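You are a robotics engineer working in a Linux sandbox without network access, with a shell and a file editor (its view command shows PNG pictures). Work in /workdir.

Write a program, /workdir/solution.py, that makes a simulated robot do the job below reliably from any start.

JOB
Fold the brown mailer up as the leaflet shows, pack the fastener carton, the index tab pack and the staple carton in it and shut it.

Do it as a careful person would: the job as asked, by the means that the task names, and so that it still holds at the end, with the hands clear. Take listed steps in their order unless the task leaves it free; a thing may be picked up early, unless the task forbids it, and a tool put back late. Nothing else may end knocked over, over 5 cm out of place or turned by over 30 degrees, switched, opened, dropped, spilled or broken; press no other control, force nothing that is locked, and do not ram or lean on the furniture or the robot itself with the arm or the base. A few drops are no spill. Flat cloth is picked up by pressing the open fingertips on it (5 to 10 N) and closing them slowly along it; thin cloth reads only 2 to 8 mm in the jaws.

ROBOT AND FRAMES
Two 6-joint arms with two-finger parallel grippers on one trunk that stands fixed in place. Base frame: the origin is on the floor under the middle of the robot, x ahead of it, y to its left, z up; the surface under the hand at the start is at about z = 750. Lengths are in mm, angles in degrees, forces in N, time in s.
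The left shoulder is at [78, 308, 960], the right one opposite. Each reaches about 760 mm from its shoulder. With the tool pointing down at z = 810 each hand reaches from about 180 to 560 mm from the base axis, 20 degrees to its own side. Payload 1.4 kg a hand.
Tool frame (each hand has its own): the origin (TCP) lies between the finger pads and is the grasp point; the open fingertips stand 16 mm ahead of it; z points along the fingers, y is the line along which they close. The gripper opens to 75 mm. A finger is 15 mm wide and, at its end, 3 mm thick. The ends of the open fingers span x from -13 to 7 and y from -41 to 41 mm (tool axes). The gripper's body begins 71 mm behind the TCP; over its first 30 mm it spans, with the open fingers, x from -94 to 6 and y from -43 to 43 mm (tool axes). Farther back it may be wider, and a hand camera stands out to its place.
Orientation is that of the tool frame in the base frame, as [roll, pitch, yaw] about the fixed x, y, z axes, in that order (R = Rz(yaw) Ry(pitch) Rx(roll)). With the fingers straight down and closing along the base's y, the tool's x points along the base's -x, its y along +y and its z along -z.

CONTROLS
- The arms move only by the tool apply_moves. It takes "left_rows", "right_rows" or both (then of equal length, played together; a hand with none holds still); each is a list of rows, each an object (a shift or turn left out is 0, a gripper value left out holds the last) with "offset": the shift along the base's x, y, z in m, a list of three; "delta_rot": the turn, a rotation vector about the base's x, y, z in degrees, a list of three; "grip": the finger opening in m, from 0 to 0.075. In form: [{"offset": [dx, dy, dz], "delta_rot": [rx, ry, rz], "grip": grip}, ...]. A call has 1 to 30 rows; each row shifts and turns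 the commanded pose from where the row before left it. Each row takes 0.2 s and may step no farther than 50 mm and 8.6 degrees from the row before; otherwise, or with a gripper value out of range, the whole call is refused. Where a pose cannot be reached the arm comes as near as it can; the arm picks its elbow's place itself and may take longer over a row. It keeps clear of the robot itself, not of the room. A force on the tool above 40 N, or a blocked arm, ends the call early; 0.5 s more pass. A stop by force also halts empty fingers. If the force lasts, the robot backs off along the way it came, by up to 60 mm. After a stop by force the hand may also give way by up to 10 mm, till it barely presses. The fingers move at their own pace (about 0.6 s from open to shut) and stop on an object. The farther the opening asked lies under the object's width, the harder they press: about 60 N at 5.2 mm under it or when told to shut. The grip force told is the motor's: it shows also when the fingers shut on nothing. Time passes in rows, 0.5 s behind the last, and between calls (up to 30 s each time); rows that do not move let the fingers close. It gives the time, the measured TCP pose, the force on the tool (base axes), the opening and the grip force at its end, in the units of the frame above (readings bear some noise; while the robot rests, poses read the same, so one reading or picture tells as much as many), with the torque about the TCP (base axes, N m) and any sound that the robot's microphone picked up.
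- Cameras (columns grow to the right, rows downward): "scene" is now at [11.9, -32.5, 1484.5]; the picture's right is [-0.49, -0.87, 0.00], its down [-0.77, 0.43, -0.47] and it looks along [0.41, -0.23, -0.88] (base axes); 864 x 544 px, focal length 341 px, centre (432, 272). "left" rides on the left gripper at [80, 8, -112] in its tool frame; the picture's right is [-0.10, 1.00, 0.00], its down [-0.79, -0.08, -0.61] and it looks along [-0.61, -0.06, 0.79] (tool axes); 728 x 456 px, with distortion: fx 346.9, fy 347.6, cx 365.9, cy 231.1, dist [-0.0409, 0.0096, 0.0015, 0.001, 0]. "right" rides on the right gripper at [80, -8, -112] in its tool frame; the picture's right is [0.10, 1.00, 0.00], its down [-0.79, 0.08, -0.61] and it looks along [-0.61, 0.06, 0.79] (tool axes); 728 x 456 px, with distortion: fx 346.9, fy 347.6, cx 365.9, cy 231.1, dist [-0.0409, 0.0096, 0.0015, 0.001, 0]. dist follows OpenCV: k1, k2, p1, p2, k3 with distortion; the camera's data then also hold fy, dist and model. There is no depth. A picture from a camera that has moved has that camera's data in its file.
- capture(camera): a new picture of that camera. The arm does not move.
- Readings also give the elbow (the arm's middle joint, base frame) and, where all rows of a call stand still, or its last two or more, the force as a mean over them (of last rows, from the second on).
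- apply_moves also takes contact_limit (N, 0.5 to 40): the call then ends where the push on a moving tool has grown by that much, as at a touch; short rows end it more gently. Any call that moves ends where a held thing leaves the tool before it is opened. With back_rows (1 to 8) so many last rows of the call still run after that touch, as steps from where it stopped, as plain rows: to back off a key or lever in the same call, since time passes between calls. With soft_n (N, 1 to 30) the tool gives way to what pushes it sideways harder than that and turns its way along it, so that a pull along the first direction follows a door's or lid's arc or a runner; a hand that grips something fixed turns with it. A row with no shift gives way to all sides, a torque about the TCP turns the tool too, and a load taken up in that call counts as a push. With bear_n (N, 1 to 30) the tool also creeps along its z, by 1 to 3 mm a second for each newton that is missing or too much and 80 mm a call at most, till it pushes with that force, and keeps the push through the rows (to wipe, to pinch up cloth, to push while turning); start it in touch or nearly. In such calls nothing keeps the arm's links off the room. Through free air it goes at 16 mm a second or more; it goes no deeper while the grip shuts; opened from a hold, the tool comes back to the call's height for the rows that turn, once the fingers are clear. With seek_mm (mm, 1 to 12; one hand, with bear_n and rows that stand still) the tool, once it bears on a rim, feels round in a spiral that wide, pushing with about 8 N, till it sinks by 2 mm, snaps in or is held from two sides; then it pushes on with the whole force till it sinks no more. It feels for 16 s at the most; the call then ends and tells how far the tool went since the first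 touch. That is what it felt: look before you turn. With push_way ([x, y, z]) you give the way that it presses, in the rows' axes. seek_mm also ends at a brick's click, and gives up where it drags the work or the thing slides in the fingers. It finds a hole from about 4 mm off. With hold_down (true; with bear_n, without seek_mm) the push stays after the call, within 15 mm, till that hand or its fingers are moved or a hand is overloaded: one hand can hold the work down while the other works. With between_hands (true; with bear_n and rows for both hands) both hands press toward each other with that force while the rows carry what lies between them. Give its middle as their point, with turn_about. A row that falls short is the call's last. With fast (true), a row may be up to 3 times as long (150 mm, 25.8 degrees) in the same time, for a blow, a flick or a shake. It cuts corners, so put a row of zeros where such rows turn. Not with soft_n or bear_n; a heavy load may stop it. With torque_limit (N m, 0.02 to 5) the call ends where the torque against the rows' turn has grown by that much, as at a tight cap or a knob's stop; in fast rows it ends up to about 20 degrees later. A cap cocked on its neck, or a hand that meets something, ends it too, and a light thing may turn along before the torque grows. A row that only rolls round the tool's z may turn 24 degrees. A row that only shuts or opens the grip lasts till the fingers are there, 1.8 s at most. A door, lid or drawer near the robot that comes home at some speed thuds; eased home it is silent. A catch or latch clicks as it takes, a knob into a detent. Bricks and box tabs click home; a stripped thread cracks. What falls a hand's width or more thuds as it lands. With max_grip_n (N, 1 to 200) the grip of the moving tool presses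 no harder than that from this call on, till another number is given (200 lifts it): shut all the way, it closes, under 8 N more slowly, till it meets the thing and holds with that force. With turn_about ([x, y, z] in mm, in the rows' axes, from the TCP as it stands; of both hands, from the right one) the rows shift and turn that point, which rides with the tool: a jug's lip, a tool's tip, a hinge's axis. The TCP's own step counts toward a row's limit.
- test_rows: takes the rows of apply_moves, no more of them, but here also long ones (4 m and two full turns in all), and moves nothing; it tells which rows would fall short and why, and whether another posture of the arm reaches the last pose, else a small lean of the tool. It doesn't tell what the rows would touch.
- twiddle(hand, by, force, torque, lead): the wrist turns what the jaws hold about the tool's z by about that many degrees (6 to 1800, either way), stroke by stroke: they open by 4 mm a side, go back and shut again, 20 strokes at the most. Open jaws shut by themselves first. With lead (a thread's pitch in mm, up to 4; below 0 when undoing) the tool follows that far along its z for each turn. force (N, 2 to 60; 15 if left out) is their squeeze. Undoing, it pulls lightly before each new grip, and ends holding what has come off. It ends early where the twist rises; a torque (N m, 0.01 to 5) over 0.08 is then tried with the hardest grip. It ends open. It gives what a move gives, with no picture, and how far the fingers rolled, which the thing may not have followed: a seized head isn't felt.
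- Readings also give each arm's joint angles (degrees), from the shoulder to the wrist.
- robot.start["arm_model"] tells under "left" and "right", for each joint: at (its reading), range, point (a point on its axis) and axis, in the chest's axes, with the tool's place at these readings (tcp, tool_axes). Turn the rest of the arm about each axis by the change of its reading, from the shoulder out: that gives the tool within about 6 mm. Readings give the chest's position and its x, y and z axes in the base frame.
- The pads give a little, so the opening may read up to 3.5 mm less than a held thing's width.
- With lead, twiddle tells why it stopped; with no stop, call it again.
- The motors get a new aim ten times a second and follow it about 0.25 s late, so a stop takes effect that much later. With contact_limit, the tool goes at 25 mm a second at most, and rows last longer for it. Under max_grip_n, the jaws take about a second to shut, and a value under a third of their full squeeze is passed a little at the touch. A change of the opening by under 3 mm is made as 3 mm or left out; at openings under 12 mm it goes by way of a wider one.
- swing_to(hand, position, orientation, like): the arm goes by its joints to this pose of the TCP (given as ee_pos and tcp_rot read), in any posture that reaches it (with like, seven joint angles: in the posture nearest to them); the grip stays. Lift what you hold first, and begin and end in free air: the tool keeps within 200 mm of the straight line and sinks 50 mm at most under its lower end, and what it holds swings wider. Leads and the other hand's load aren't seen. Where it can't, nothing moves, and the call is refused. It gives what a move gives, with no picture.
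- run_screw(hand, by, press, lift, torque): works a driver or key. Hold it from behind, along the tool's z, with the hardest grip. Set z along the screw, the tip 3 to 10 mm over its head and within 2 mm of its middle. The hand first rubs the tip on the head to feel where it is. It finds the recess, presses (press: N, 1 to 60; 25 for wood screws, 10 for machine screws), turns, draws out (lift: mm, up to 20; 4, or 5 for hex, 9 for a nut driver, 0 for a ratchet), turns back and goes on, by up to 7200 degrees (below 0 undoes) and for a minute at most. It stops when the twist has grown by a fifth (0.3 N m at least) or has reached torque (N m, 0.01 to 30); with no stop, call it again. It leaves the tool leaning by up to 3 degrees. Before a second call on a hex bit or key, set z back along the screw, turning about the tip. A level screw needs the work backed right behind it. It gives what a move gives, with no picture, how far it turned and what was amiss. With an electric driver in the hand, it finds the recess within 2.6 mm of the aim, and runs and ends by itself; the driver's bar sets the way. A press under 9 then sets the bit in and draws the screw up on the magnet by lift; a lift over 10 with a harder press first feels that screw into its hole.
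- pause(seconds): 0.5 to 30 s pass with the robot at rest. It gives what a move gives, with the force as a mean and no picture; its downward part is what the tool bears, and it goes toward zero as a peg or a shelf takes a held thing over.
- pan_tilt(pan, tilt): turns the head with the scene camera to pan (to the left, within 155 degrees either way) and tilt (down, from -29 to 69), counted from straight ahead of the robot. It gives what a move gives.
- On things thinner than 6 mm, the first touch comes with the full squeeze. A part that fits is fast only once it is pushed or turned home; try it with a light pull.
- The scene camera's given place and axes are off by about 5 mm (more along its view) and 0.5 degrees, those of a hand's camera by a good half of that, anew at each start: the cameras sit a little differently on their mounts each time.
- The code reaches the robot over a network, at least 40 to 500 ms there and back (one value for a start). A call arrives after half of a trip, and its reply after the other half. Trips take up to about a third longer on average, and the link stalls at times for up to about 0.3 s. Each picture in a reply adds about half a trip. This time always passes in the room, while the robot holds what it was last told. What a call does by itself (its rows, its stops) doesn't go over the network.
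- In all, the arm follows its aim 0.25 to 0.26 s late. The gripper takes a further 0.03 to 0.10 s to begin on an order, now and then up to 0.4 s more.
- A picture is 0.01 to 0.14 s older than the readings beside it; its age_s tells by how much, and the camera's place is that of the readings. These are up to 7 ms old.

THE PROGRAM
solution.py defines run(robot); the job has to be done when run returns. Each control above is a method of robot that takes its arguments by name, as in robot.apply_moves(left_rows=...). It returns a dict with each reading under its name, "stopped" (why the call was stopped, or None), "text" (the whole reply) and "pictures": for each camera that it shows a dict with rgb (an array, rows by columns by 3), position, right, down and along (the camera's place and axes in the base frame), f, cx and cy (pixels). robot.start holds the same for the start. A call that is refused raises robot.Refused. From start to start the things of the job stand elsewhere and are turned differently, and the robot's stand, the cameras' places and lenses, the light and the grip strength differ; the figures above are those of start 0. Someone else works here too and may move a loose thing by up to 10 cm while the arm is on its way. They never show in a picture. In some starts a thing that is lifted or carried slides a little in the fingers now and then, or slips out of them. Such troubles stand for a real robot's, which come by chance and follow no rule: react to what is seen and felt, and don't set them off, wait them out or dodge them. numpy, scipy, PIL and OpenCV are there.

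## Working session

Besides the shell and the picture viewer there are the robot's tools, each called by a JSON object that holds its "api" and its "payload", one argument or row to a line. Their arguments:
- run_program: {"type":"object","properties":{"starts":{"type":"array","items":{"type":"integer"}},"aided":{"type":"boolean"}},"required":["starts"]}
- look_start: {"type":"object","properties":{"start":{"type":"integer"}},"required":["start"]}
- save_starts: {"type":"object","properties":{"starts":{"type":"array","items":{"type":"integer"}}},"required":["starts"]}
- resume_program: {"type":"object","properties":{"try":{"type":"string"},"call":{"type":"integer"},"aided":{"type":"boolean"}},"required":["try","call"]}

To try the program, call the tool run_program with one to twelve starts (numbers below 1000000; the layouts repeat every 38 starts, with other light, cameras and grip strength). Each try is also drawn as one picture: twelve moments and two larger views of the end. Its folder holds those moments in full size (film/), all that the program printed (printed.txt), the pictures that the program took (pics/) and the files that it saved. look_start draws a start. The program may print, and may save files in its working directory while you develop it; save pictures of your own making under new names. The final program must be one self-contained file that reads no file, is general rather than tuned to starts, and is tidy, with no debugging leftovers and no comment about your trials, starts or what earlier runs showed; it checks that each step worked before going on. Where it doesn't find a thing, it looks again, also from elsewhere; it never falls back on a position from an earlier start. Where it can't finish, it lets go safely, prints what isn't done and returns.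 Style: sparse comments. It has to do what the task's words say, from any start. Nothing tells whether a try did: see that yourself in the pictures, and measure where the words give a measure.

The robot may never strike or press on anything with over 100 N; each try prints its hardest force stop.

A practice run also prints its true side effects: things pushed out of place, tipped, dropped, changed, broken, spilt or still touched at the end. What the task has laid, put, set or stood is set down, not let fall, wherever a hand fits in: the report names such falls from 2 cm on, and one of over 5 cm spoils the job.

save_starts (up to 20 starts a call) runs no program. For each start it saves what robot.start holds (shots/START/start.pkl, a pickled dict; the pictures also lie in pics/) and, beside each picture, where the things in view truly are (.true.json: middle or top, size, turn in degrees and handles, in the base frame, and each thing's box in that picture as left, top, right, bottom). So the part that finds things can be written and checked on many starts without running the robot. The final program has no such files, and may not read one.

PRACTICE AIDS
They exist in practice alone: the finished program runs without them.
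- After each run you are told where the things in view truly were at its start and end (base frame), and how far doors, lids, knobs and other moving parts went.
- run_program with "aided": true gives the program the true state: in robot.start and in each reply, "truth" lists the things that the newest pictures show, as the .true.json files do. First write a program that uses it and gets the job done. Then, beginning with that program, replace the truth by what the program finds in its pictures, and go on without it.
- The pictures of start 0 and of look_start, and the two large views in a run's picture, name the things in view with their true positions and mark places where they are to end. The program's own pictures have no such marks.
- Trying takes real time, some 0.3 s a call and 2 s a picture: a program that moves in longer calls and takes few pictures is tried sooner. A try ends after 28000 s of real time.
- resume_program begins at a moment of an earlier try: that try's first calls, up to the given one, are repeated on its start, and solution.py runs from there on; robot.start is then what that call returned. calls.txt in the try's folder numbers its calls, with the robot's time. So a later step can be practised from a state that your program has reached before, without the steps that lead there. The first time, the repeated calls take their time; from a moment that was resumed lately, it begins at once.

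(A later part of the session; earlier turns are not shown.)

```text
Trouble with shutting the lid: the lid is not folded far enough.
Trouble with shutting the lid: the left arm cannot reach [436.  44. 752.] (joints [ 46.  61. 134. -89. 110. -74.]).
Not done: shutting the lid.

start 215: the program ran to its end; ended at 1131 s after 525 calls; force stops 0; side effects: none; picture: runs/084_start215/film.png
truly, at the start (base frame, mm): brown mailer middle [360.0, -171.0, 751.0], turned -106.0 degrees; fastener carton middle [313.0, 197.0, 766.0], turned -93.0 degrees; brown mailer inside top [364.0, -172.0, 753.0], turned -106.0 degrees; index tab pack middle [398.0, 197.0, 766.0], turned -90.0 degrees; staple carton middle [483.0, 197.0, 766.0], turned -87.0 degrees; goods board middle [398.0, 197.0, 754.0], turned -90.0 degrees; brown mailer front wall middle [272.0, -146.0, 751.0], turned to 0.0 degrees (shut 90.0, open 0.0); brown mailer left front ear middle [305.0, -35.0, 751.0], turned to -0.0 degrees (shut 90.0, open 0.0); brown mailer left outer wall middle [395.0, -48.0, 751.0], turned to -0.0 degrees (shut 90.0, open 0.0); brown mailer left inner wall middle [416.0, 24.0, 751.0], turned to 0.0 degrees (shut 90.0, open 0.0); brown mailer left wall top middle [406.0, -12.0, 751.0], turned to 0.0 degrees (shut 90.0, open 0.0); brown mailer right front ear middle [241.0, -257.0, 751.0], turned to -0.0 degrees (shut 90.0, open 0.0); brown mailer back wall middle [448.0, -196.0, 751.0], turned to -0.0 degrees (shut 90.0, open 0.0); brown mailer left back ear middle [479.0, -85.0, 751.0], turned to 0.0 degrees (shut 90.0, open 0.0); brown mailer right outer wall middle [324.0, -294.0, 751.0], turned to -0.0 degrees (shut 90.0, open 0.0); brown mailer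 right wall top middle [314.0, -330.0, 751.0], turned to 0.0 degrees (shut 90.0, open 0.0)
truly, at the end (base frame, mm): brown mailer middle [406.0, -105.0, 751.0], turned -83.0 degrees; brown mailer inside top [410.0, -105.0, 753.0], turned -83.0 degrees; staple carton middle [409.0, -110.0, 794.0], turned -81.0 degrees; brown mailer right front ear middle [386.0, -199.0, 785.0], turned to 89.5 degrees (shut 90.0, open 0.0); brown mailer right wall top middle [418.0, -195.0, 821.0], turned to 84.6 degrees (shut 90.0, open 0.0); brown mailer right outer wall middle [418.0, -198.0, 786.0], turned to 89.6 degrees (shut 90.0, open 0.0); brown mailer right inner wall middle [417.0, -191.0, 787.0], turned to 94.8 degrees (shut 90.0, open 0.0); brown mailer right lid wing middle [417.0, -183.0, 793.0], turned to 98.2 degrees (shut 90.0, open 0.0); goods board middle [398.0, 197.0, 754.0], turned -90.0 degrees; cleaning drawer middle [363.0, -600.0, 637.0], slid to 0.0 (shut 0.0, open 270.0); brown mailer front wall middle [349.0, -113.0, 786.0], turned to 89.3 degrees (shut 90.0, open 0.0); brown mailer lid middle [406.0, -105.0, 818.0], turned to 91.3 degrees (shut 90.0, open 0.0); stationery drawer middle [364.0, 200.0, 637.0], slid to 0.0 (shut 0.0, open 270.0); brown mailer back wall middle [462.0, -98.0, 786.0], turned to 91.1 degrees (shut 90.0, open 0.0)
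truly, parts that move: brown mailer front wall turns from 90 (shut) to 0 (open) degrees: 0 at the start, 0 to 154.1 on the way, 89.3 at the end; brown mailer left front ear turns from 90 (shut) to 0 (open) degrees: -0 at the start, -55.2 to 158.1 on the way, 89.7 at the end; brown mailer left outer wall turns from 90 (shut) to 0 (open) degrees: -0 at the start, -1.1 to 90.4 on the way, 89.6 at the end; brown mailer left inner wall turns from 90 (shut) to 0 (open) degrees: 0 at the start, 0 to 109.4 on the way, 95.4 at the end; brown mailer left wall top turns from 90 (shut) to 0 (open) degrees: 0 at the start, 0 to 98.3 on the way, 84 at the end; brown mailer right front ear turns from 90 (shut) to 0 (open) degrees: -0 at the start, -49.7 to 160.7 on the way, 89.5 at the end; brown mailer back wall turns from 90 (shut) to 0 (open) degrees: -0 at the start, -0 to 91.5 on the way, 91.1 at the end; brown mailer left back ear turns from 90 (shut) to 0 (open) degrees: 0 at the start, -0.7 to 159.6 on the way, 89.5 at the end
The mailer is folded, packed and shut.

start 216: the program ran to its end; ended at 993 s after 522 calls; force stops 0; side effects: none; picture: runs/084_start216/film.png
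truly, at the start (base frame, mm): brown mailer middle [420.0, -169.0, 751.0], turned -104.0 degrees; fastener carton middle [327.0, 245.0, 766.0], turned -91.0 degrees; brown mailer inside top [424.0, -170.0, 753.0], turned -104.0 degrees; index tab pack middle [412.0, 248.0, 766.0], turned -88.0 degrees; staple carton middle [497.0, 251.0, 766.0], turned -85.0 degrees; brown mailer front wall middle [331.0, -146.0, 751.0], turned to 0.0 degrees (shut 90.0, open 0.0); brown mailer left front ear middle [361.0, -35.0, 751.0], turned to -0.0 degrees (shut 90.0, open 0.0); goods board middle [412.0, 248.0, 754.0], turned -88.0 degrees; brown mailer right front ear middle [304.0, -259.0, 751.0], turned to -0.0 degrees (shut 90.0, open 0.0); brown mailer left outer wall middle [452.0, -45.0, 751.0], turned to -0.0 degrees (shut 90.0, open 0.0); brown mailer left wall top middle [462.0, -9.0, 751.0], turned to 0.0 degrees (shut 90.0, open 0.0); brown mailer left inner wall middle [471.0, 27.0, 751.0], turned to 0.0 degrees (shut 90.0, open 0.0); brown mailer right outer wall middle [388.0, -293.0, 751.0], turned to -0.0 degrees (shut 90.0, open 0.0); brown mailer left back ear middle [537.0, -80.0, 751.0], turned to 0.0 degrees (shut 90.0, open 0.0); brown mailer back wall middle [509.0, -192.0, 751.0], turned to -0.0 degrees (shut 90.0, open 0.0); brown mailer right wall top middle [379.0, -330.0, 751.0], turned to 0.0 degrees (shut 90.0, open 0.0)
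truly, at the end (base frame, mm): brown mailer middle [395.0, -116.0, 751.0], turned -84.0 degrees; staple carton middle [402.0, -122.0, 794.0], turned -82.0 degrees; goods board middle [412.0, 248.0, 754.0], turned -88.0 degrees; brown mailer right front ear middle [372.0, -209.0, 785.0], turned to 89.5 degrees (shut 90.0, open 0.0); brown mailer right wall top middle [404.0, -206.0, 821.0], turned to 83.4 degrees (shut 90.0, open 0.0); brown mailer right outer wall middle [405.0, -209.0, 786.0], turned to 89.6 degrees (shut 90.0, open 0.0); brown mailer right inner wall middle [404.0, -202.0, 787.0], turned to 96.0 degrees (shut 90.0, open 0.0); brown mailer right lid wing middle [404.0, -194.0, 793.0], turned to 97.9 degrees (shut 90.0, open 0.0); cleaning drawer middle [363.0, -550.0, 637.0], slid to 0.0 (shut 0.0, open 270.0); stationery drawer middle [364.0, 250.0, 637.0], slid to 0.0 (shut 0.0, open 270.0); brown mailer front wall middle [338.0, -122.0, 786.0], turned to 89.3 degrees (shut 90.0, open 0.0); brown mailer lid middle [396.0, -116.0, 818.0], turned to 91.3 degrees (shut 90.0, open 0.0); brown mailer back wall middle [452.0, -110.0, 786.0], turned to 91.1 degrees (shut 90.0, open 0.0); dusting cloth middle [633.0, -618.0, 833.0], its own corners [[761.0, -602.0, 825.0], [750.0, -587.0, 830.0], [752.0, -584.0, 836.0], [751.0, -610.0, 841.0]], 27% lying open
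truly, parts that move: brown mailer front wall turns from 90 (shut) to 0 (open) degrees: 0 at the start, 0 to 154.2 on the way, 89.3 at the end; brown mailer left front ear turns from 90 (shut) to 0 (open) degrees: -0 at the start, -55.4 to 157.6 on the way, 89.6 at the end; brown mailer right front ear turns from 90 (shut) to 0 (open) degrees: -0 at the start, -49.4 to 159 on the way, 89.5 at the end; brown mailer left outer wall turns from 90 (shut) to 0 (open) degrees: -0 at the start, -1.1 to 90.4 on the way, 89.6 at the end; brown mailer left wall top turns from 90 (shut) to 0 (open) degrees: 0 at the start, 0 to 98 on the way, 84.7 at the end; brown mailer left inner wall turns from 90 (shut) to 0 (open) degrees: 0 at the start, 0 to 109.4 on the way, 94.7 at the end; brown mailer right outer wall turns from 90 (shut) to 0 (open) degrees: -0 at the start, -0 to 90.4 on the way, 89.6 at the end; brown mailer left back ear turns from 90 (shut) to 0 (open) degrees: 0 at the start, -0.4 to 160.4 on the way, 89.5 at the end
The mailer is folded, packed and shut.

start 217: the program ran to its end; ended at 1138 s after 547 calls; force stops 1, the hardest at 40 N; side effects: none; picture: runs/084_start217/film.png
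truly, at the start (base frame, mm): brown mailer middle [421.0, -265.0, 751.0], turned -50.0 degrees; fastener carton middle [340.0, 90.0, 766.0], turned -93.0 degrees; brown mailer inside top [424.0, -263.0, 753.0], turned -50.0 degrees; index tab pack middle [425.0, 90.0, 766.0], turned -90.0 degrees; staple carton middle [510.0, 90.0, 766.0], turned -87.0 degrees; brown mailer left wall top middle [315.0, -138.0, 751.0], turned to 0.0 degrees (shut 90.0, open 0.0); brown mailer left outer wall middle [339.0, -167.0, 751.0], turned to -0.0 degrees (shut 90.0, open 0.0); brown mailer left front ear middle [278.0, -235.0, 751.0], turned to -0.0 degrees (shut 90.0, open 0.0); brown mailer left inner wall middle [291.0, -110.0, 751.0], turned to 0.0 degrees (shut 90.0, open 0.0); brown mailer left back ear middle [416.0, -119.0, 751.0], turned to 0.0 degrees (shut 90.0, open 0.0); brown mailer front wall middle [351.0, -324.0, 751.0], turned to 0.0 degrees (shut 90.0, open 0.0); brown mailer back wall middle [492.0, -206.0, 751.0], turned to -0.0 degrees (shut 90.0, open 0.0); brown mailer left lid wing middle [492.0, -66.0, 751.0], turned to 0.0 degrees (shut 90.0, open 0.0); brown mailer right front ear middle [426.0, -412.0, 751.0], turned to -0.0 degrees (shut 90.0, open 0.0); brown mailer lid middle [561.0, -148.0, 751.0], turned to 0.0 degrees (shut 90.0, open 0.0); brown mailer right outer wall middle [504.0, -363.0, 751.0], turned to -0.0 degrees (shut 90.0, open 0.0)
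truly, at the end (base frame, mm): brown mailer middle [399.0, -117.0, 751.0], turned -86.0 degrees; staple carton middle [395.0, -119.0, 794.0], turned -85.0 degrees; brown mailer right wall top middle [406.0, -207.0, 821.0], turned to 89.8 degrees (shut 90.0, open 0.0); brown mailer right front ear middle [373.0, -209.0, 785.0], turned to 89.7 degrees (shut 90.0, open 0.0); brown mailer right outer wall middle [406.0, -210.0, 786.0], turned to 89.6 degrees (shut 90.0, open 0.0); brown mailer right inner wall middle [405.0, -203.0, 787.0], turned to 89.6 degrees (shut 90.0, open 0.0); brown mailer right lid wing middle [406.0, -195.0, 793.0], turned to 97.7 degrees (shut 90.0, open 0.0); brown mailer front wall middle [342.0, -121.0, 786.0], turned to 89.3 degrees (shut 90.0, open 0.0); brown mailer lid middle [400.0, -117.0, 818.0], turned to 91.3 degrees (shut 90.0, open 0.0); cleaning drawer middle [363.0, -700.0, 637.0], slid to 0.0 (shut 0.0, open 270.0); brown mailer back wall middle [456.0, -113.0, 786.0], turned to 91.1 degrees (shut 90.0, open 0.0); goods board middle [425.0, 90.0, 754.0], turned -90.0 degrees
truly, parts that move: brown mailer left wall top turns from 90 (shut) to 0 (open) degrees: 0 at the start, 0 to 98.1 on the way, 86.3 at the end; brown mailer left outer wall turns from 90 (shut) to 0 (open) degrees: -0 at the start, -0.8 to 90.5 on the way, 89.6 at the end; brown mailer left front ear turns from 90 (shut) to 0 (open) degrees: -0 at the start, -55.4 to 160 on the way, 89.8 at the end; brown mailer left inner wall turns from 90 (shut) to 0 (open) degrees: 0 at the start, 0 to 109.1 on the way, 93.1 at the end; brown mailer left back ear turns from 90 (shut) to 0 (open) degrees: 0 at the start, 0 to 163 on the way, 89.5 at the end; brown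 mailer front wall turns from 90 (shut) to 0 (open) degrees: 0 at the start, 0 to 154.2 on the way, 89.3 at the end; brown mailer back wall turns from 90 (shut) to 0 (open) degrees: -0 at the start, -0 to 92 on the way, 91.1 at the end; brown mailer left lid wing turns from 90 (shut) to 0 (open) degrees: 0 at the start, 0 to 161.7 on the way, 95.9 at the end
Trouble with the left back ear: stopped in row 1 (left hand): the force on the tool passed its limit at 40 N (the readings are from after the stop); the commanded pose is now the measured one.
The mailer is folded, packed and shut.

start 218: the program ran to its end; ended at 1059 s after 536 calls; force stops 0; side effects: none; picture: runs/084_start218/film.png
truly, at the start (base frame, mm): brown mailer middle [329.0, -212.0, 751.0], turned -108.0 degrees; fastener carton middle [340.0, 140.0, 766.0], turned -93.0 degrees; brown mailer inside top [333.0, -214.0, 753.0], turned -108.0 degrees; index tab pack middle [425.0, 140.0, 766.0], turned -90.0 degrees; staple carton middle [510.0, 140.0, 766.0], turned -87.0 degrees; brown mailer front wall middle [242.0, -185.0, 751.0], turned to 0.0 degrees (shut 90.0, open 0.0); brown mailer back wall middle [417.0, -240.0, 751.0], turned to -0.0 degrees (shut 90.0, open 0.0); brown mailer right outer wall middle [291.0, -334.0, 751.0], turned to -0.0 degrees (shut 90.0, open 0.0); brown mailer left outer wall middle [368.0, -90.0, 751.0], turned to -0.0 degrees (shut 90.0, open 0.0); brown mailer right back ear middle [381.0, -350.0, 751.0], turned to 0.0 degrees (shut 90.0, open 0.0); brown mailer right front ear middle [208.0, -295.0, 751.0], turned to -0.0 degrees (shut 90.0, open 0.0); brown mailer left back ear middle [450.0, -129.0, 751.0], turned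 to 0.0 degrees (shut 90.0, open 0.0); brown mailer left front ear middle [278.0, -75.0, 751.0], turned to -0.0 degrees (shut 90.0, open 0.0); brown mailer right wall top middle [279.0, -371.0, 751.0], turned to 0.0 degrees (shut 90.0, open 0.0); brown mailer left wall top middle [379.0, -54.0, 751.0], turned to 0.0 degrees (shut 90.0, open 0.0); brown mailer lid middle [503.0, -267.0, 751.0], turned to -0.0 degrees (shut 90.0, open 0.0)
truly, at the end (base frame, mm): brown mailer middle [396.0, -106.0, 751.0], turned -82.0 degrees; staple carton middle [402.0, -109.0, 794.0], turned -82.0 degrees; brown mailer right front ear middle [376.0, -200.0, 785.0], turned to 89.5 degrees (shut 90.0, open 0.0); brown mailer right wall top middle [408.0, -196.0, 821.0], turned to 85.8 degrees (shut 90.0, open 0.0); brown mailer right outer wall middle [409.0, -199.0, 786.0], turned to 89.6 degrees (shut 90.0, open 0.0); brown mailer right inner wall middle [408.0, -192.0, 787.0], turned to 93.6 degrees (shut 90.0, open 0.0); brown mailer right lid wing middle [408.0, -185.0, 793.0], turned to 95.5 degrees (shut 90.0, open 0.0); brown mailer front wall middle [339.0, -114.0, 786.0], turned to 89.3 degrees (shut 90.0, open 0.0); cleaning drawer middle [363.0, -650.0, 637.0], slid to 0.0 (shut 0.0, open 270.0); brown mailer lid middle [396.0, -106.0, 818.0], turned to 91.3 degrees (shut 90.0, open 0.0); goods board middle [425.0, 140.0, 754.0], turned -90.0 degrees; brown mailer back wall middle [452.0, -99.0, 786.0], turned to 91.1 degrees (shut 90.0, open 0.0)
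truly, parts that move: brown mailer front wall turns from 90 (shut) to 0 (open) degrees: 0 at the start, 0 to 154.5 on the way, 89.3 at the end; brown mailer back wall turns from 90 (shut) to 0 (open) degrees: -0 at the start, -0 to 91.5 on the way, 91.1 at the end; brown mailer right outer wall turns from 90 (shut) to 0 (open) degrees: -0 at the start, -0 to 90.5 on the way, 89.6 at the end; brown mailer left outer wall turns from 90 (shut) to 0 (open) degrees: -0 at the start, -1.1 to 90.4 on the way, 89.7 at the end; brown mailer right back ear turns from 90 (shut) to 0 (open) degrees: 0 at the start, 0 to 166.6 on the way, 89.5 at the end; brown mailer right front ear turns from 90 (shut) to 0 (open) degrees: -0 at the start, -49.8 to 164.1 on the way, 89.5 at the end; brown mailer left back ear turns from 90 (shut) to 0 (open) degrees: 0 at the start, 0 to 164.4 on the way, 89.5 at the end; brown mailer left front ear turns from 90 (shut) to 0 (open) degrees: -0 at the start, -56.5 to 160.1 on the way, 89.9 at the end
The mailer is folded, packed and shut.

start 219: the program ran to its end; ended at 1076 s after 522 calls; force stops 0; side effects: none; picture: runs/084_start219/film.png
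truly, at the start (base frame, mm): brown mailer middle [446.0, -233.0, 751.0], turned -64.0 degrees; fastener carton middle [451.0, 200.0, 766.0], turned -96.0 degrees; brown mailer inside top [450.0, -232.0, 753.0], turned -64.0 degrees; index tab pack middle [536.0, 197.0, 766.0], turned -92.0 degrees; staple carton middle [621.0, 193.0, 766.0], turned -89.0 degrees; brown mailer left front ear middle [314.0, -169.0, 751.0], turned to -0.0 degrees (shut 90.0, open 0.0); brown mailer left outer wall middle [390.0, -118.0, 751.0], turned to -0.0 degrees (shut 90.0, open 0.0); brown mailer front wall middle [364.0, -274.0, 751.0], turned to 0.0 degrees (shut 90.0, open 0.0); brown mailer left wall top middle [374.0, -84.0, 751.0], turned to 0.0 degrees (shut 90.0, open 0.0); brown mailer left inner wall middle [357.0, -51.0, 751.0], turned to 0.0 degrees (shut 90.0, open 0.0); brown mailer left back ear middle [477.0, -90.0, 751.0], turned to 0.0 degrees (shut 90.0, open 0.0); brown mailer back wall middle [529.0, -193.0, 751.0], turned to -0.0 degrees (shut 90.0, open 0.0); brown mailer right front ear middle [416.0, -377.0, 751.0], turned to -0.0 degrees (shut 90.0, open 0.0); brown mailer right outer wall middle [502.0, -348.0, 751.0], turned to -0.0 degrees (shut 90.0, open 0.0); brown mailer left lid wing middle [563.0, -57.0, 751.0], turned to 0.0 degrees (shut 90.0, open 0.0); brown mailer right back ear middle [578.0, -298.0, 751.0], turned to 0.0 degrees (shut 90.0, open 0.0)
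truly, at the end (base frame, mm): brown mailer middle [393.0, -104.0, 751.0], turned -83.0 degrees; brown mailer inside top [397.0, -104.0, 753.0], turned -83.0 degrees; staple carton middle [399.0, -120.0, 794.0], turned -82.0 degrees; brown mailer right front ear middle [373.0, -198.0, 785.0], turned to 89.5 degrees (shut 90.0, open 0.0); brown mailer right wall top middle [405.0, -194.0, 821.0], turned to 84.5 degrees (shut 90.0, open 0.0); brown mailer right outer wall middle [405.0, -197.0, 786.0], turned to 89.6 degrees (shut 90.0, open 0.0); brown mailer right inner wall middle [405.0, -190.0, 787.0], turned to 94.9 degrees (shut 90.0, open 0.0); brown mailer right lid wing middle [405.0, -182.0, 793.0], turned to 96.4 degrees (shut 90.0, open 0.0); brown mailer front wall middle [336.0, -112.0, 786.0], turned to 89.3 degrees (shut 90.0, open 0.0); brown mailer tuck flap middle [339.0, -111.0, 785.0], turned to 88.4 degrees (shut 90.0, open 0.0); brown mailer lid middle [394.0, -104.0, 818.0], turned to 91.3 degrees (shut 90.0, open 0.0); cleaning drawer middle [463.0, -600.0, 637.0], slid to 0.0 (shut 0.0, open 270.0); goods board middle [536.0, 197.0, 754.0], turned -92.0 degrees; brown mailer back wall middle [450.0, -97.0, 786.0], turned to 91.1 degrees (shut 90.0, open 0.0)
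truly, parts that move: brown mailer left front ear turns from 90 (shut) to 0 (open) degrees: -0 at the start, -55.7 to 159.7 on the way, 89.8 at the end; brown mailer left outer wall turns from 90 (shut) to 0 (open) degrees: -0 at the start, -1.6 to 90.5 on the way, 89.6 at the end; brown mailer front wall turns from 90 (shut) to 0 (open) degrees: 0 at the start, 0 to 154.3 on the way, 89.3 at the end; brown mailer left wall top turns from 90 (shut) to 0 (open) degrees: 0 at the start, -0.5 to 98.1 on the way, 83.8 at the end; brown mailer left inner wall turns from 90 (shut) to 0 (open) degrees: 0 at the start, -0.3 to 107.8 on the way, 95.6 at the end; brown mailer left back ear turns from 90 (shut) to 0 (open) degrees: 0 at the start, -0.2 to 160.1 on the way, 89.5 at the end; brown mailer back wall turns from 90 (shut) to 0 (open) degrees: -0 at the start, -0 to 91.5 on the way, 91.1 at the end; brown mailer right front ear turns from 90 (shut) to 0 (open) degrees: -0 at the start, -49.9 to 161.9 on the way, 89.5 at the end
The mailer is folded, packed and shut.

start 220: the program ran to its end; ended at 1264 s after 607 calls; force stops 1, the hardest at 40 N; side effects: none; picture: runs/084_start220/film.png
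truly, at the start (base frame, mm): brown mailer middle [414.0, -218.0, 751.0], turned -74.0 degrees; fastener carton middle [340.0, 140.0, 766.0], turned -93.0 degrees; brown mailer inside top [418.0, -217.0, 753.0], turned -74.0 degrees; index tab pack middle [425.0, 140.0, 766.0], turned -90.0 degrees; staple carton middle [510.0, 140.0, 766.0], turned -87.0 degrees; goods board middle [425.0, 140.0, 754.0], turned -90.0 degrees; brown mailer left inner wall middle [357.0, -23.0, 751.0], turned to 0.0 degrees (shut 90.0, open 0.0); brown mailer left wall top middle [367.0, -59.0, 751.0], turned to 0.0 degrees (shut 90.0, open 0.0); brown mailer left front ear middle [294.0, -132.0, 751.0], turned to -0.0 degrees (shut 90.0, open 0.0); brown mailer left outer wall middle [378.0, -95.0, 751.0], turned to -0.0 degrees (shut 90.0, open 0.0); brown mailer left back ear middle [469.0, -82.0, 751.0], turned to 0.0 degrees (shut 90.0, open 0.0); brown mailer front wall middle [326.0, -244.0, 751.0], turned to 0.0 degrees (shut 90.0, open 0.0); stationery drawer middle [364.0, 150.0, 637.0], slid to 0.0 (shut 0.0, open 270.0); brown mailer left lid wing middle [559.0, -64.0, 751.0], turned to 0.0 degrees (shut 90.0, open 0.0); brown mailer back wall middle [502.0, -192.0, 751.0], turned to -0.0 degrees (shut 90.0, open 0.0); brown mailer right front ear middle [359.0, -354.0, 751.0], turned to -0.0 degrees (shut 90.0, open 0.0)
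truly, at the end (base frame, mm): brown mailer middle [382.0, -121.0, 751.0], turned -81.0 degrees; staple carton middle [390.0, -121.0, 794.0], turned -79.0 degrees; brown mailer right wall top middle [396.0, -211.0, 821.0], turned to 81.5 degrees (shut 90.0, open 0.0); brown mailer right front ear middle [364.0, -215.0, 785.0], turned to 89.5 degrees (shut 90.0, open 0.0); brown mailer right outer wall middle [396.0, -214.0, 786.0], turned to 89.7 degrees (shut 90.0, open 0.0); brown mailer right inner wall middle [395.0, -207.0, 788.0], turned to 97.8 degrees (shut 90.0, open 0.0); brown mailer right lid wing middle [395.0, -199.0, 793.0], turned to 98.1 degrees (shut 90.0, open 0.0); brown mailer front wall middle [325.0, -130.0, 786.0], turned to 89.4 degrees (shut 90.0, open 0.0); brown mailer lid middle [383.0, -121.0, 818.0], turned to 91.3 degrees (shut 90.0, open 0.0); cleaning drawer middle [363.0, -650.0, 637.0], slid to 0.0 (shut 0.0, open 270.0); goods board middle [425.0, 140.0, 754.0], turned -90.0 degrees; brown mailer back wall middle [439.0, -113.0, 786.0], turned to 90.9 degrees (shut 90.0, open 0.0); stationery drawer middle [364.0, 150.0, 637.0], slid to 0.0 (shut 0.0, open 270.0)
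truly, parts that move: brown mailer left inner wall turns from 90 (shut) to 0 (open) degrees: 0 at the start, 0 to 109.6 on the way, 94.2 at the end; brown mailer left wall top turns from 90 (shut) to 0 (open) degrees: 0 at the start, 0 to 98.1 on the way, 85.1 at the end; brown mailer left front ear turns from 90 (shut) to 0 (open) degrees: -0 at the start, -56.3 to 159.8 on the way, 89.5 at the end; brown mailer left outer wall turns from 90 (shut) to 0 (open) degrees: -0 at the start, -0.8 to 90.5 on the way, 89.6 at the end; brown mailer left back ear turns from 90 (shut) to 0 (open) degrees: 0 at the start, 0 to 163.2 on the way, 89.5 at the end; brown mailer front wall turns from 90 (shut) to 0 (open) degrees: 0 at the start, -0.6 to 154.4 on the way, 89.4 at the end; stationery drawer slides from 0 (shut) to 270 (open) mm: 0 at the start, 0 to 0 on the way, 0 at the end; brown mailer left lid wing turns from 90 (shut) to 0 (open) degrees: 0 at the start, 0 to 163.5 on the way, 95.8 at the end
Trouble with the front wall: stopped in row 20 (left hand): the force on the tool passed its limit at 40 N (the readings are from after the stop); the commanded pose is now the measured one.
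Trouble with shutting the lid: the lid is not folded far enough.
Trouble with shutting the lid: the lid is not folded far enough.
Trouble with shutting the lid: the lid is not folded far enough.
Trouble with shutting the lid: the lid is not folded far enough.
Not done: shutting the lid.

start 221: the program ran to its end; ended at 1070 s after 528 calls; force stops 0; side effects: none; picture: runs/084_start221/film.png
truly, at the start (base frame, mm): brown mailer middle [404.0, -121.0, 751.0], turned -75.0 degrees; fastener carton middle [340.0, 240.0, 766.0], turned -93.0 degrees; brown mailer inside top [408.0, -120.0, 753.0], turned -75.0 degrees; index tab pack middle [425.0, 240.0, 766.0], turned -90.0 degrees; staple carton middle [510.0, 240.0, 766.0], turned -87.0 degrees; goods board middle [425.0, 240.0, 754.0], turned -90.0 degrees; brown mailer left inner wall middle [351.0, 75.0, 751.0], turned to 0.0 degrees (shut 90.0, open 0.0); brown mailer left front ear middle [287.0, -33.0, 751.0], turned to -0.0 degrees (shut 90.0, open 0.0); brown mailer left wall top middle [361.0, 39.0, 751.0], turned to 0.0 degrees (shut 90.0, open 0.0); brown mailer front wall middle [316.0, -145.0, 751.0], turned to 0.0 degrees (shut 90.0, open 0.0); brown mailer left outer wall middle [371.0, 3.0, 751.0], turned to -0.0 degrees (shut 90.0, open 0.0); brown mailer left back ear middle [462.0, 14.0, 751.0], turned to 0.0 degrees (shut 90.0, open 0.0); brown mailer right front ear middle [347.0, -256.0, 751.0], turned to -0.0 degrees (shut 90.0, open 0.0); brown mailer back wall middle [493.0, -97.0, 751.0], turned to -0.0 degrees (shut 90.0, open 0.0); brown mailer left lid wing middle [552.0, 31.0, 751.0], turned to 0.0 degrees (shut 90.0, open 0.0); stationery drawer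 middle [364.0, 250.0, 637.0], slid to 0.0 (shut 0.0, open 270.0)
truly, at the end (base frame, mm): brown mailer middle [402.0, -103.0, 751.0], turned -81.0 degrees; staple carton middle [406.0, -107.0, 794.0], turned -80.0 degrees; brown mailer right front ear middle [384.0, -197.0, 785.0], turned to 89.5 degrees (shut 90.0, open 0.0); brown mailer right wall top middle [416.0, -192.0, 821.0], turned to 83.5 degrees (shut 90.0, open 0.0); goods board middle [425.0, 240.0, 754.0], turned -90.0 degrees; brown mailer right outer wall middle [416.0, -195.0, 786.0], turned to 89.6 degrees (shut 90.0, open 0.0); brown mailer right inner wall middle [415.0, -188.0, 787.0], turned to 95.9 degrees (shut 90.0, open 0.0); cleaning drawer middle [363.0, -550.0, 637.0], slid to 0.0 (shut 0.0, open 270.0); brown mailer right lid wing middle [415.0, -181.0, 793.0], turned to 97.5 degrees (shut 90.0, open 0.0); brown mailer front wall middle [345.0, -112.0, 786.0], turned to 89.3 degrees (shut 90.0, open 0.0); stationery drawer middle [364.0, 250.0, 637.0], slid to 0.0 (shut 0.0, open 270.0); brown mailer lid middle [402.0, -103.0, 818.0], turned to 91.3 degrees (shut 90.0, open 0.0); dusting cloth middle [633.0, -618.0, 833.0], its own corners [[761.0, -602.0, 825.0], [750.0, -587.0, 830.0], [752.0, -584.0, 836.0], [751.0, -610.0, 841.0]], 27% lying open; brown mailer back wall middle [458.0, -94.0, 786.0], turned to 91.1 degrees (shut 90.0, open 0.0)
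truly, parts that move: brown mailer left inner wall turns from 90 (shut) to 0 (open) degrees: 0 at the start, 0 to 109.8 on the way, 96.6 at the end; brown mailer left front ear turns from 90 (shut) to 0 (open) degrees: -0 at the start, -54.6 to 158.3 on the way, 89.5 at the end; brown mailer left wall top turns from 90 (shut) to 0 (open) degrees: 0 at the start, 0 to 89.7 on the way, 82.7 at the end; brown mailer front wall turns from 90 (shut) to 0 (open) degrees: 0 at the start, -0.2 to 154 on the way, 89.3 at the end; brown mailer left outer wall turns from 90 (shut) to 0 (open) degrees: -0 at the start, -1.4 to 90.4 on the way, 89.6 at the end; brown mailer left back ear turns from 90 (shut) to 0 (open) degrees: 0 at the start, -0.9 to 157.1 on the way, 89.5 at the end; brown mailer right front ear turns from 90 (shut) to 0 (open) degrees: -0 at the start, -50.3 to 159.1 on the way, 89.5 at the end; brown mailer back wall turns from 90 (shut) to 0 (open) degrees: -0 at the start, -0 to 92.4 on the way, 91.1 at the end
The mailer is folded, packed and shut.

start 222: the program ran to its end; ended at 512 s after 279 calls; force stops 0; side effects: none; picture: runs/084_start222/film.png
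truly, at the start (base frame, mm): brown mailer middle [364.0, -225.0, 751.0], turned -77.0 degrees; fastener carton middle [340.0, 140.0, 766.0], turned -93.0 degrees; brown mailer inside top [368.0, -224.0, 753.0], turned -77.0 degrees; index tab pack middle [425.0, 140.0, 766.0], turned -90.0 degrees; staple carton middle [510.0, 140.0, 766.0], turned -87.0 degrees; goods board middle [425.0, 140.0, 754.0], turned -90.0 degrees; brown mailer left inner wall middle [320.0, -26.0, 751.0], turned to 0.0 degrees (shut 90.0, open 0.0); brown mailer left wall top middle [328.0, -63.0, 751.0], turned to 0.0 degrees (shut 90.0, open 0.0); brown mailer left front ear middle [251.0, -131.0, 751.0], turned to -0.0 degrees (shut 90.0, open 0.0); brown mailer front wall middle [275.0, -244.0, 751.0], turned to 0.0 degrees (shut 90.0, open 0.0); brown mailer left outer wall middle [337.0, -100.0, 751.0], turned to -0.0 degrees (shut 90.0, open 0.0); brown mailer left back ear middle [428.0, -92.0, 751.0], turned to 0.0 degrees (shut 90.0, open 0.0); brown mailer back wall middle [454.0, -205.0, 751.0], turned to -0.0 degrees (shut 90.0, open 0.0); brown mailer right front ear middle [301.0, -357.0, 751.0], turned to -0.0 degrees (shut 90.0, open 0.0); stationery drawer middle [364.0, 150.0, 637.0], slid to 0.0 (shut 0.0, open 270.0); brown mailer right outer wall middle [392.0, -349.0, 751.0], turned to -0.0 degrees (shut 90.0, open 0.0)
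truly, at the end (base frame, mm): brown mailer middle [397.0, -237.0, 762.0], turned -55.0 degrees; fastener carton middle [340.0, 140.0, 766.0], turned -93.0 degrees; brown mailer inside top [400.0, -235.0, 763.0], turned -55.0 degrees; index tab pack middle [425.0, 140.0, 766.0], turned -90.0 degrees; staple carton middle [510.0, 140.0, 766.0], turned -87.0 degrees; brown mailer right front ear middle [411.0, -365.0, 807.0], turned to -26.7 degrees (shut 90.0, open 0.0); brown mailer front wall middle [356.0, -266.0, 806.0], turned to 90.7 degrees (shut 90.0, open 0.0); brown mailer right outer wall middle [470.0, -342.0, 762.0], turned to 0.1 degrees (shut 90.0, open 0.0); brown mailer right wall top middle [492.0, -373.0, 762.0], turned to -0.0 degrees (shut 90.0, open 0.0); brown mailer left front ear middle [281.0, -181.0, 807.0], turned to -29.3 degrees (shut 90.0, open 0.0); brown mailer right inner wall middle [513.0, -404.0, 762.0], turned to 0.0 degrees (shut 90.0, open 0.0); brown mailer right back ear middle [536.0, -281.0, 752.0], turned to 0.0 degrees (shut 90.0, open 0.0); brown mailer left outer wall middle [323.0, -132.0, 762.0], turned to 0.0 degrees (shut 90.0, open 0.0); brown mailer back wall middle [471.0, -185.0, 752.0], turned to 10.4 degrees (shut 90.0, open 0.0); brown mailer left wall top middle [302.0, -101.0, 762.0], turned to -0.0 degrees (shut 90.0, open 0.0); cleaning drawer middle [363.0, -650.0, 637.0], slid to 0.0 (shut 0.0, open 270.0)
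truly, parts that move: brown mailer left inner wall turns from 90 (shut) to 0 (open) degrees: 0 at the start, 0 to 0 on the way, -0 at the end; brown mailer left wall top turns from 90 (shut) to 0 (open) degrees: 0 at the start, 0 to 0 on the way, -0 at the end; brown mailer left front ear turns from 90 (shut) to 0 (open) degrees: -0 at the start, -55.1 to -0 on the way, -29.3 at the end; brown mailer front wall turns from 90 (shut) to 0 (open) degrees: 0 at the start, 0 to 154.1 on the way, 90.7 at the end; brown mailer left outer wall turns from 90 (shut) to 0 (open) degrees: -0 at the start, -0 to 3.6 on the way, 0 at the end; brown mailer left back ear turns from 90 (shut) to 0 (open) degrees: 0 at the start, -0.6 to 1.3 on the way, -0.3 at the end; brown mailer back wall turns from 90 (shut) to 0 (open) degrees: -0 at the start, -0 to 36.7 on the way, 10.4 at the end; brown mailer right front ear turns from 90 (shut) to 0 (open) degrees: -0 at the start, -50.4 to -0 on the way, -26.7 at the end
Trouble with the left back ear: the left back ear is not folded far enough.
Trouble with the left back ear: the left back ear is not folded far enough.
Trouble with the left back ear: the left back ear is not folded far enough.
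Trouble with the left back ear: the left back ear is not folded far enough.
Not done: the left back ear, the left front ear, the right front ear, the right back ear, the back wall and the left side, the right side, packing the fastener carton, packing the index tab pack, packing the staple carton, the right wing, the tuck flap, the left wing, shutting the lid.

start 223: the program ran to its end; ended at 1102 s after 531 calls; force stops 0; side effects: none; picture: runs/084_start223/film.png
truly, at the start (base frame, mm): brown mailer middle [468.0, -222.0, 751.0], turned -108.0 degrees; fastener carton middle [440.0, 140.0, 766.0], turned -93.0 degrees; brown mailer inside top [472.0, -223.0, 753.0], turned -108.0 degrees; index tab pack middle [525.0, 140.0, 766.0], turned -90.0 degrees; staple carton middle [610.0, 140.0, 766.0], turned -87.0 degrees; brown mailer front wall middle [381.0, -194.0, 751.0], turned to 0.0 degrees (shut 90.0, open 0.0); brown mailer left front ear middle [417.0, -84.0, 751.0], turned to -0.0 degrees (shut 90.0, open 0.0); brown mailer right front ear middle [347.0, -305.0, 751.0], turned to -0.0 degrees (shut 90.0, open 0.0); brown mailer left outer wall middle [507.0, -100.0, 751.0], turned to -0.0 degrees (shut 90.0, open 0.0); brown mailer left wall top middle [518.0, -64.0, 751.0], turned to 0.0 degrees (shut 90.0, open 0.0); brown mailer left inner wall middle [530.0, -28.0, 751.0], turned to 0.0 degrees (shut 90.0, open 0.0); brown mailer right outer wall middle [430.0, -344.0, 751.0], turned to -0.0 degrees (shut 90.0, open 0.0); brown mailer right wall top middle [418.0, -380.0, 751.0], turned to 0.0 degrees (shut 90.0, open 0.0); brown mailer back wall middle [556.0, -250.0, 751.0], turned to -0.0 degrees (shut 90.0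, open 0.0); brown mailer left back ear middle [590.0, -139.0, 751.0], turned to 0.0 degrees (shut 90.0, open 0.0); brown mailer right inner wall middle [407.0, -415.0, 751.0], turned to 0.0 degrees (shut 90.0, open 0.0)
truly, at the end (base frame, mm): brown mailer middle [401.0, -101.0, 751.0], turned -81.0 degrees; brown mailer inside top [405.0, -100.0, 753.0], turned -81.0 degrees; staple carton middle [407.0, -107.0, 794.0], turned -81.0 degrees; brown mailer right front ear middle [383.0, -195.0, 785.0], turned to 89.5 degrees (shut 90.0, open 0.0); brown mailer right wall top middle [415.0, -190.0, 821.0], turned to 82.1 degrees (shut 90.0, open 0.0); brown mailer right outer wall middle [415.0, -193.0, 786.0], turned to 89.7 degrees (shut 90.0, open 0.0); brown mailer right inner wall middle [414.0, -186.0, 787.0], turned to 97.3 degrees (shut 90.0, open 0.0); brown mailer right lid wing middle [414.0, -179.0, 793.0], turned to 97.3 degrees (shut 90.0, open 0.0); brown mailer front wall middle [344.0, -110.0, 786.0], turned to 89.3 degrees (shut 90.0, open 0.0); brown mailer tuck flap middle [347.0, -109.0, 785.0], turned to 88.4 degrees (shut 90.0, open 0.0); brown mailer lid middle [401.0, -101.0, 818.0], turned to 91.3 degrees (shut 90.0, open 0.0); cleaning drawer middle [463.0, -650.0, 637.0], slid to 0.0 (shut 0.0, open 270.0); brown mailer back wall middle [457.0, -92.0, 786.0], turned to 91.1 degrees (shut 90.0, open 0.0)
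truly, parts that move: brown mailer front wall turns from 90 (shut) to 0 (open) degrees: 0 at the start, 0 to 154.1 on the way, 89.3 at the end; brown mailer left front ear turns from 90 (shut) to 0 (open) degrees: -0 at the start, -55.1 to 157.2 on the way, 89.8 at the end; brown mailer right front ear turns from 90 (shut) to 0 (open) degrees: -0 at the start, -49.7 to 162.9 on the way, 89.5 at the end; brown mailer left outer wall turns from 90 (shut) to 0 (open) degrees: -0 at the start, -2 to 90.4 on the way, 89.6 at the end; brown mailer left wall top turns from 90 (shut) to 0 (open) degrees: 0 at the start, -0.1 to 98 on the way, 84.6 at the end; brown mailer left inner wall turns from 90 (shut) to 0 (open) degrees: 0 at the start, 0 to 108.9 on the way, 94.8 at the end; brown mailer right outer wall turns from 90 (shut) to 0 (open) degrees: -0 at the start, -0 to 90.5 on the way, 89.7 at the end; brown mailer right wall top turns from 90 (shut) to 0 (open) degrees: 0 at the start, -0.1 to 98.3 on the way, 82.1 at the end
The mailer is folded, packed and shut.
```

```bash
cd /workdir && grep -n "def shut_lid" -A110 solution.py | head -190
```

```text
1848:    def shut_lid(self):
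1849-        """Squeezes the corner of lid and tuck flap, brings the flap in behind the front wall and presses the lid down."""
1850-        if self.folds['lid'] > 84:
1851-            return
1852-        if self.held or not near(self.M, LID_PLACE, 15, 5):
1853-            self.hold_box(1, LID_PLACE)
1854-            self.free('right')
1855-        self.locate('lid', 'flap')
1856-        rig, turn, first, rest = self.rig, self.M[:3, :3], self.folds['lid'], self.folds['flap']
1857-        rig.arms['left'].point, rig.arms['right'].point = vec(5, 0, 16), TIP
1858-        backstop = [self.to('right', p, (-36, lean, 90), 0, speed=speed) for p, lean, speed in
1859-                    (((120, 72, 105), 12, 90), ((55, 74, 60), 6, 90), ((30, 70, 28), 2, 60), ((30, 61, 28), 2, 20))]
1860-
1861-        def on(name, lid, flap, along):
1862-            return apply(placed({**self.folds, 'lid': lid, 'flap': flap}, name), (0, 237.8 + along, 0))
1863-
1864-        def onward(a):
1865-            return vec(0, -cosd(a), -sind(a))
1866-
1867-        def between(rear, front, push):
1868-            span = rear - front
1869-            R = rx(np.degrees(np.arctan2(span[2], span[1]))) @ stance(54, 0, 0)
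1870-            return self.to('left', (rear + front) / 2, R, np.linalg.norm(span), push, 35)
1871-
1872-        def folding(flap, force):
1873-            front = on('flap', first, flap, np.interp(flap, (60, 100), (53, 46)))
1874-            return between(front - 70 * onward(first - 15), front, force * onward(first + flap + 15))
1875-
1876-        def corner(lid):
1877-            push = np.interp(lid, (25, 50), (4.5, 3)) * onward(lid + 104) + np.interp(lid, (10, 25), (2.2, 1.6)) * onward(lid + 14)
1878-            return between(on('lid', lid, 114, -30), on('flap', lid, 114, 45), push)
1879-
1880-        def closing(lid, span, slope):
1881-            rear = on('lid', lid, 0, -30)
1882-            return between(rear, rear + span * onward(slope), 3.8 * onward(lid))
1883-
1884-        above = folding(rest - 20, 0)
1885-        rig.swing({'left': (shifted(above.T, turn @ vec(-100, 0, 10)), 70)})
1886-        rig.move('left', above)
1887-        rig.settle('left')
1888-        rig.move('left', folding(rest, 0), *[folding(a, 2.8) for a in np.linspace(rest + 10, 110, 5)])
1889-        added, backed = 0, False
1890-        for lid in np.arange(65, min(first + 2, 60), -6)[::-1]:
1891-            # From here on the push would slide the box, so the right hand's shut fingers back it up.
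1892-            if lid > 30 and not backed:
1893-                rig.swing({'right': (backstop[0].T, 0)})
1894-                rig.move('right', *backstop[1:3])
1895-                rig.settle('right')
1896-                rig.move('right', backstop[3])
1897-                backed = True
1898-            added = rig.follow('left', corner(lid), turn @ onward(lid + 14), added)
1899-        rig.move('left', closing(68, 45, 36), closing(72, 45, 22), closing(77, 60, 20))
1900-        rig.move('left', closing(82, 60, 20), closing(90, 60, 20))
1901-        self.press('left', 5)
1902-        self.press('left', 0)
1903-        self.rise('left', height=130)
1904-        rig.move('right', *backstop[2::-1])
1905-        self.park(*HANDS)
1906-        self.folds.update(lid=90, flap=90)
1907-        self.check('lid', 84)
1908-
1909-    # ------------------------------------------------------------ the whole
1910-
1911-    def back_off(self):
1912-        """Sets down what is carried, lets go of the mailer and takes both hands away, each to its own side."""
1913-        rig = self.rig
1914-        with suppress(Trouble):
1915-            if self.picked_at is not None:
1916-                self.rise('left', height=110)
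1917-                rig.move('left', To(self.aloft('left', self.picked_at, 110)), To(shifted(self.picked_at, (0, 0, 15))),
1918-                         To(self.picked_at, speed=25))
1919-                self.release(min(rig.arms['left'].opening + 18, 75))
1920-        rig.squeeze = 200
1921-        for s, hand in sorted(SIDE.items(), key=lambda item: item[1] in self.held):
1922-            arm = rig.arms[hand]
1923-            if near(arm.goal, PARK[hand], 3, 2):
1924-                continue
1925-            with suppress(Trouble):
1926-                self.let_go(hand, np.clip(arm.opening + 16, 24, 75))
1927-            with suppress(Trouble):
1928-                # Till a side holds the back wall up, the mailer may tip and lift its front wall high.
1929-                self.rise(hand, height=CLEAR if self.folds['left inner'] > 80 else 150)
1930-            with suppress(Trouble):
1931-                aside = s * max(170 - s * self.where(hand)[0], 0) * self.M[:3, 0]
1932-                rig.move(hand, To(self.aloft(hand, shifted(arm.goal, aside), CLEAR)))
1933-            with suppress(Trouble):
1934-                self.park(hand)
1935-        self.held.clear()
1936-        self.free()
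1937-
1938-    def steps(self):
1939-        """What is to be done, how, and the folds that a failed try leaves in doubt."""
1940-        return [('laying the blank out', self.place_blank, None),
1941-                ('the front wall', self.crease_front_wall, ('back', 'front')),
1942-                ('the left back ear', lambda: self.crease_back_ear(-1), ('left back ear',)),
1943-                ('the left front ear', lambda: self.crease_front_ear(-1), ('left front ear',)),
1944-                ('the right front ear', lambda: self.crease_front_ear(1), ('right front ear',)),
1945-                ('the right back ear', lambda: self.crease_back_ear(1), ('right back ear',)),
1946-                ('the back wall and the left side', self.fold_left_side, ('back', 'left outer')),
1947-                ('the right side', self.fold_right_side, ('right outer',)),
1948-                *[(f'packing the {name}', lambda name=name: self.pack(name), ()) for name in GOODS],
1949-                ('the right wing', lambda: self.crease_wing(1), ('right wing',)),
1950-                ('the tuck flap', self.crease_flap, ('flap',)),
1951-                ('the left wing', lambda: self.crease_wing(-1), ('left wing',)),
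1952-                ('shutting the lid', self.shut_lid, ('lid',))]
1953-
1954-    def attempt(self, what, step, doubts):
1955-        for again in range(4):
1956-            try:
1957-                if again and doubts is not None:
1958-                    self.locate(unsure=doubts)
```

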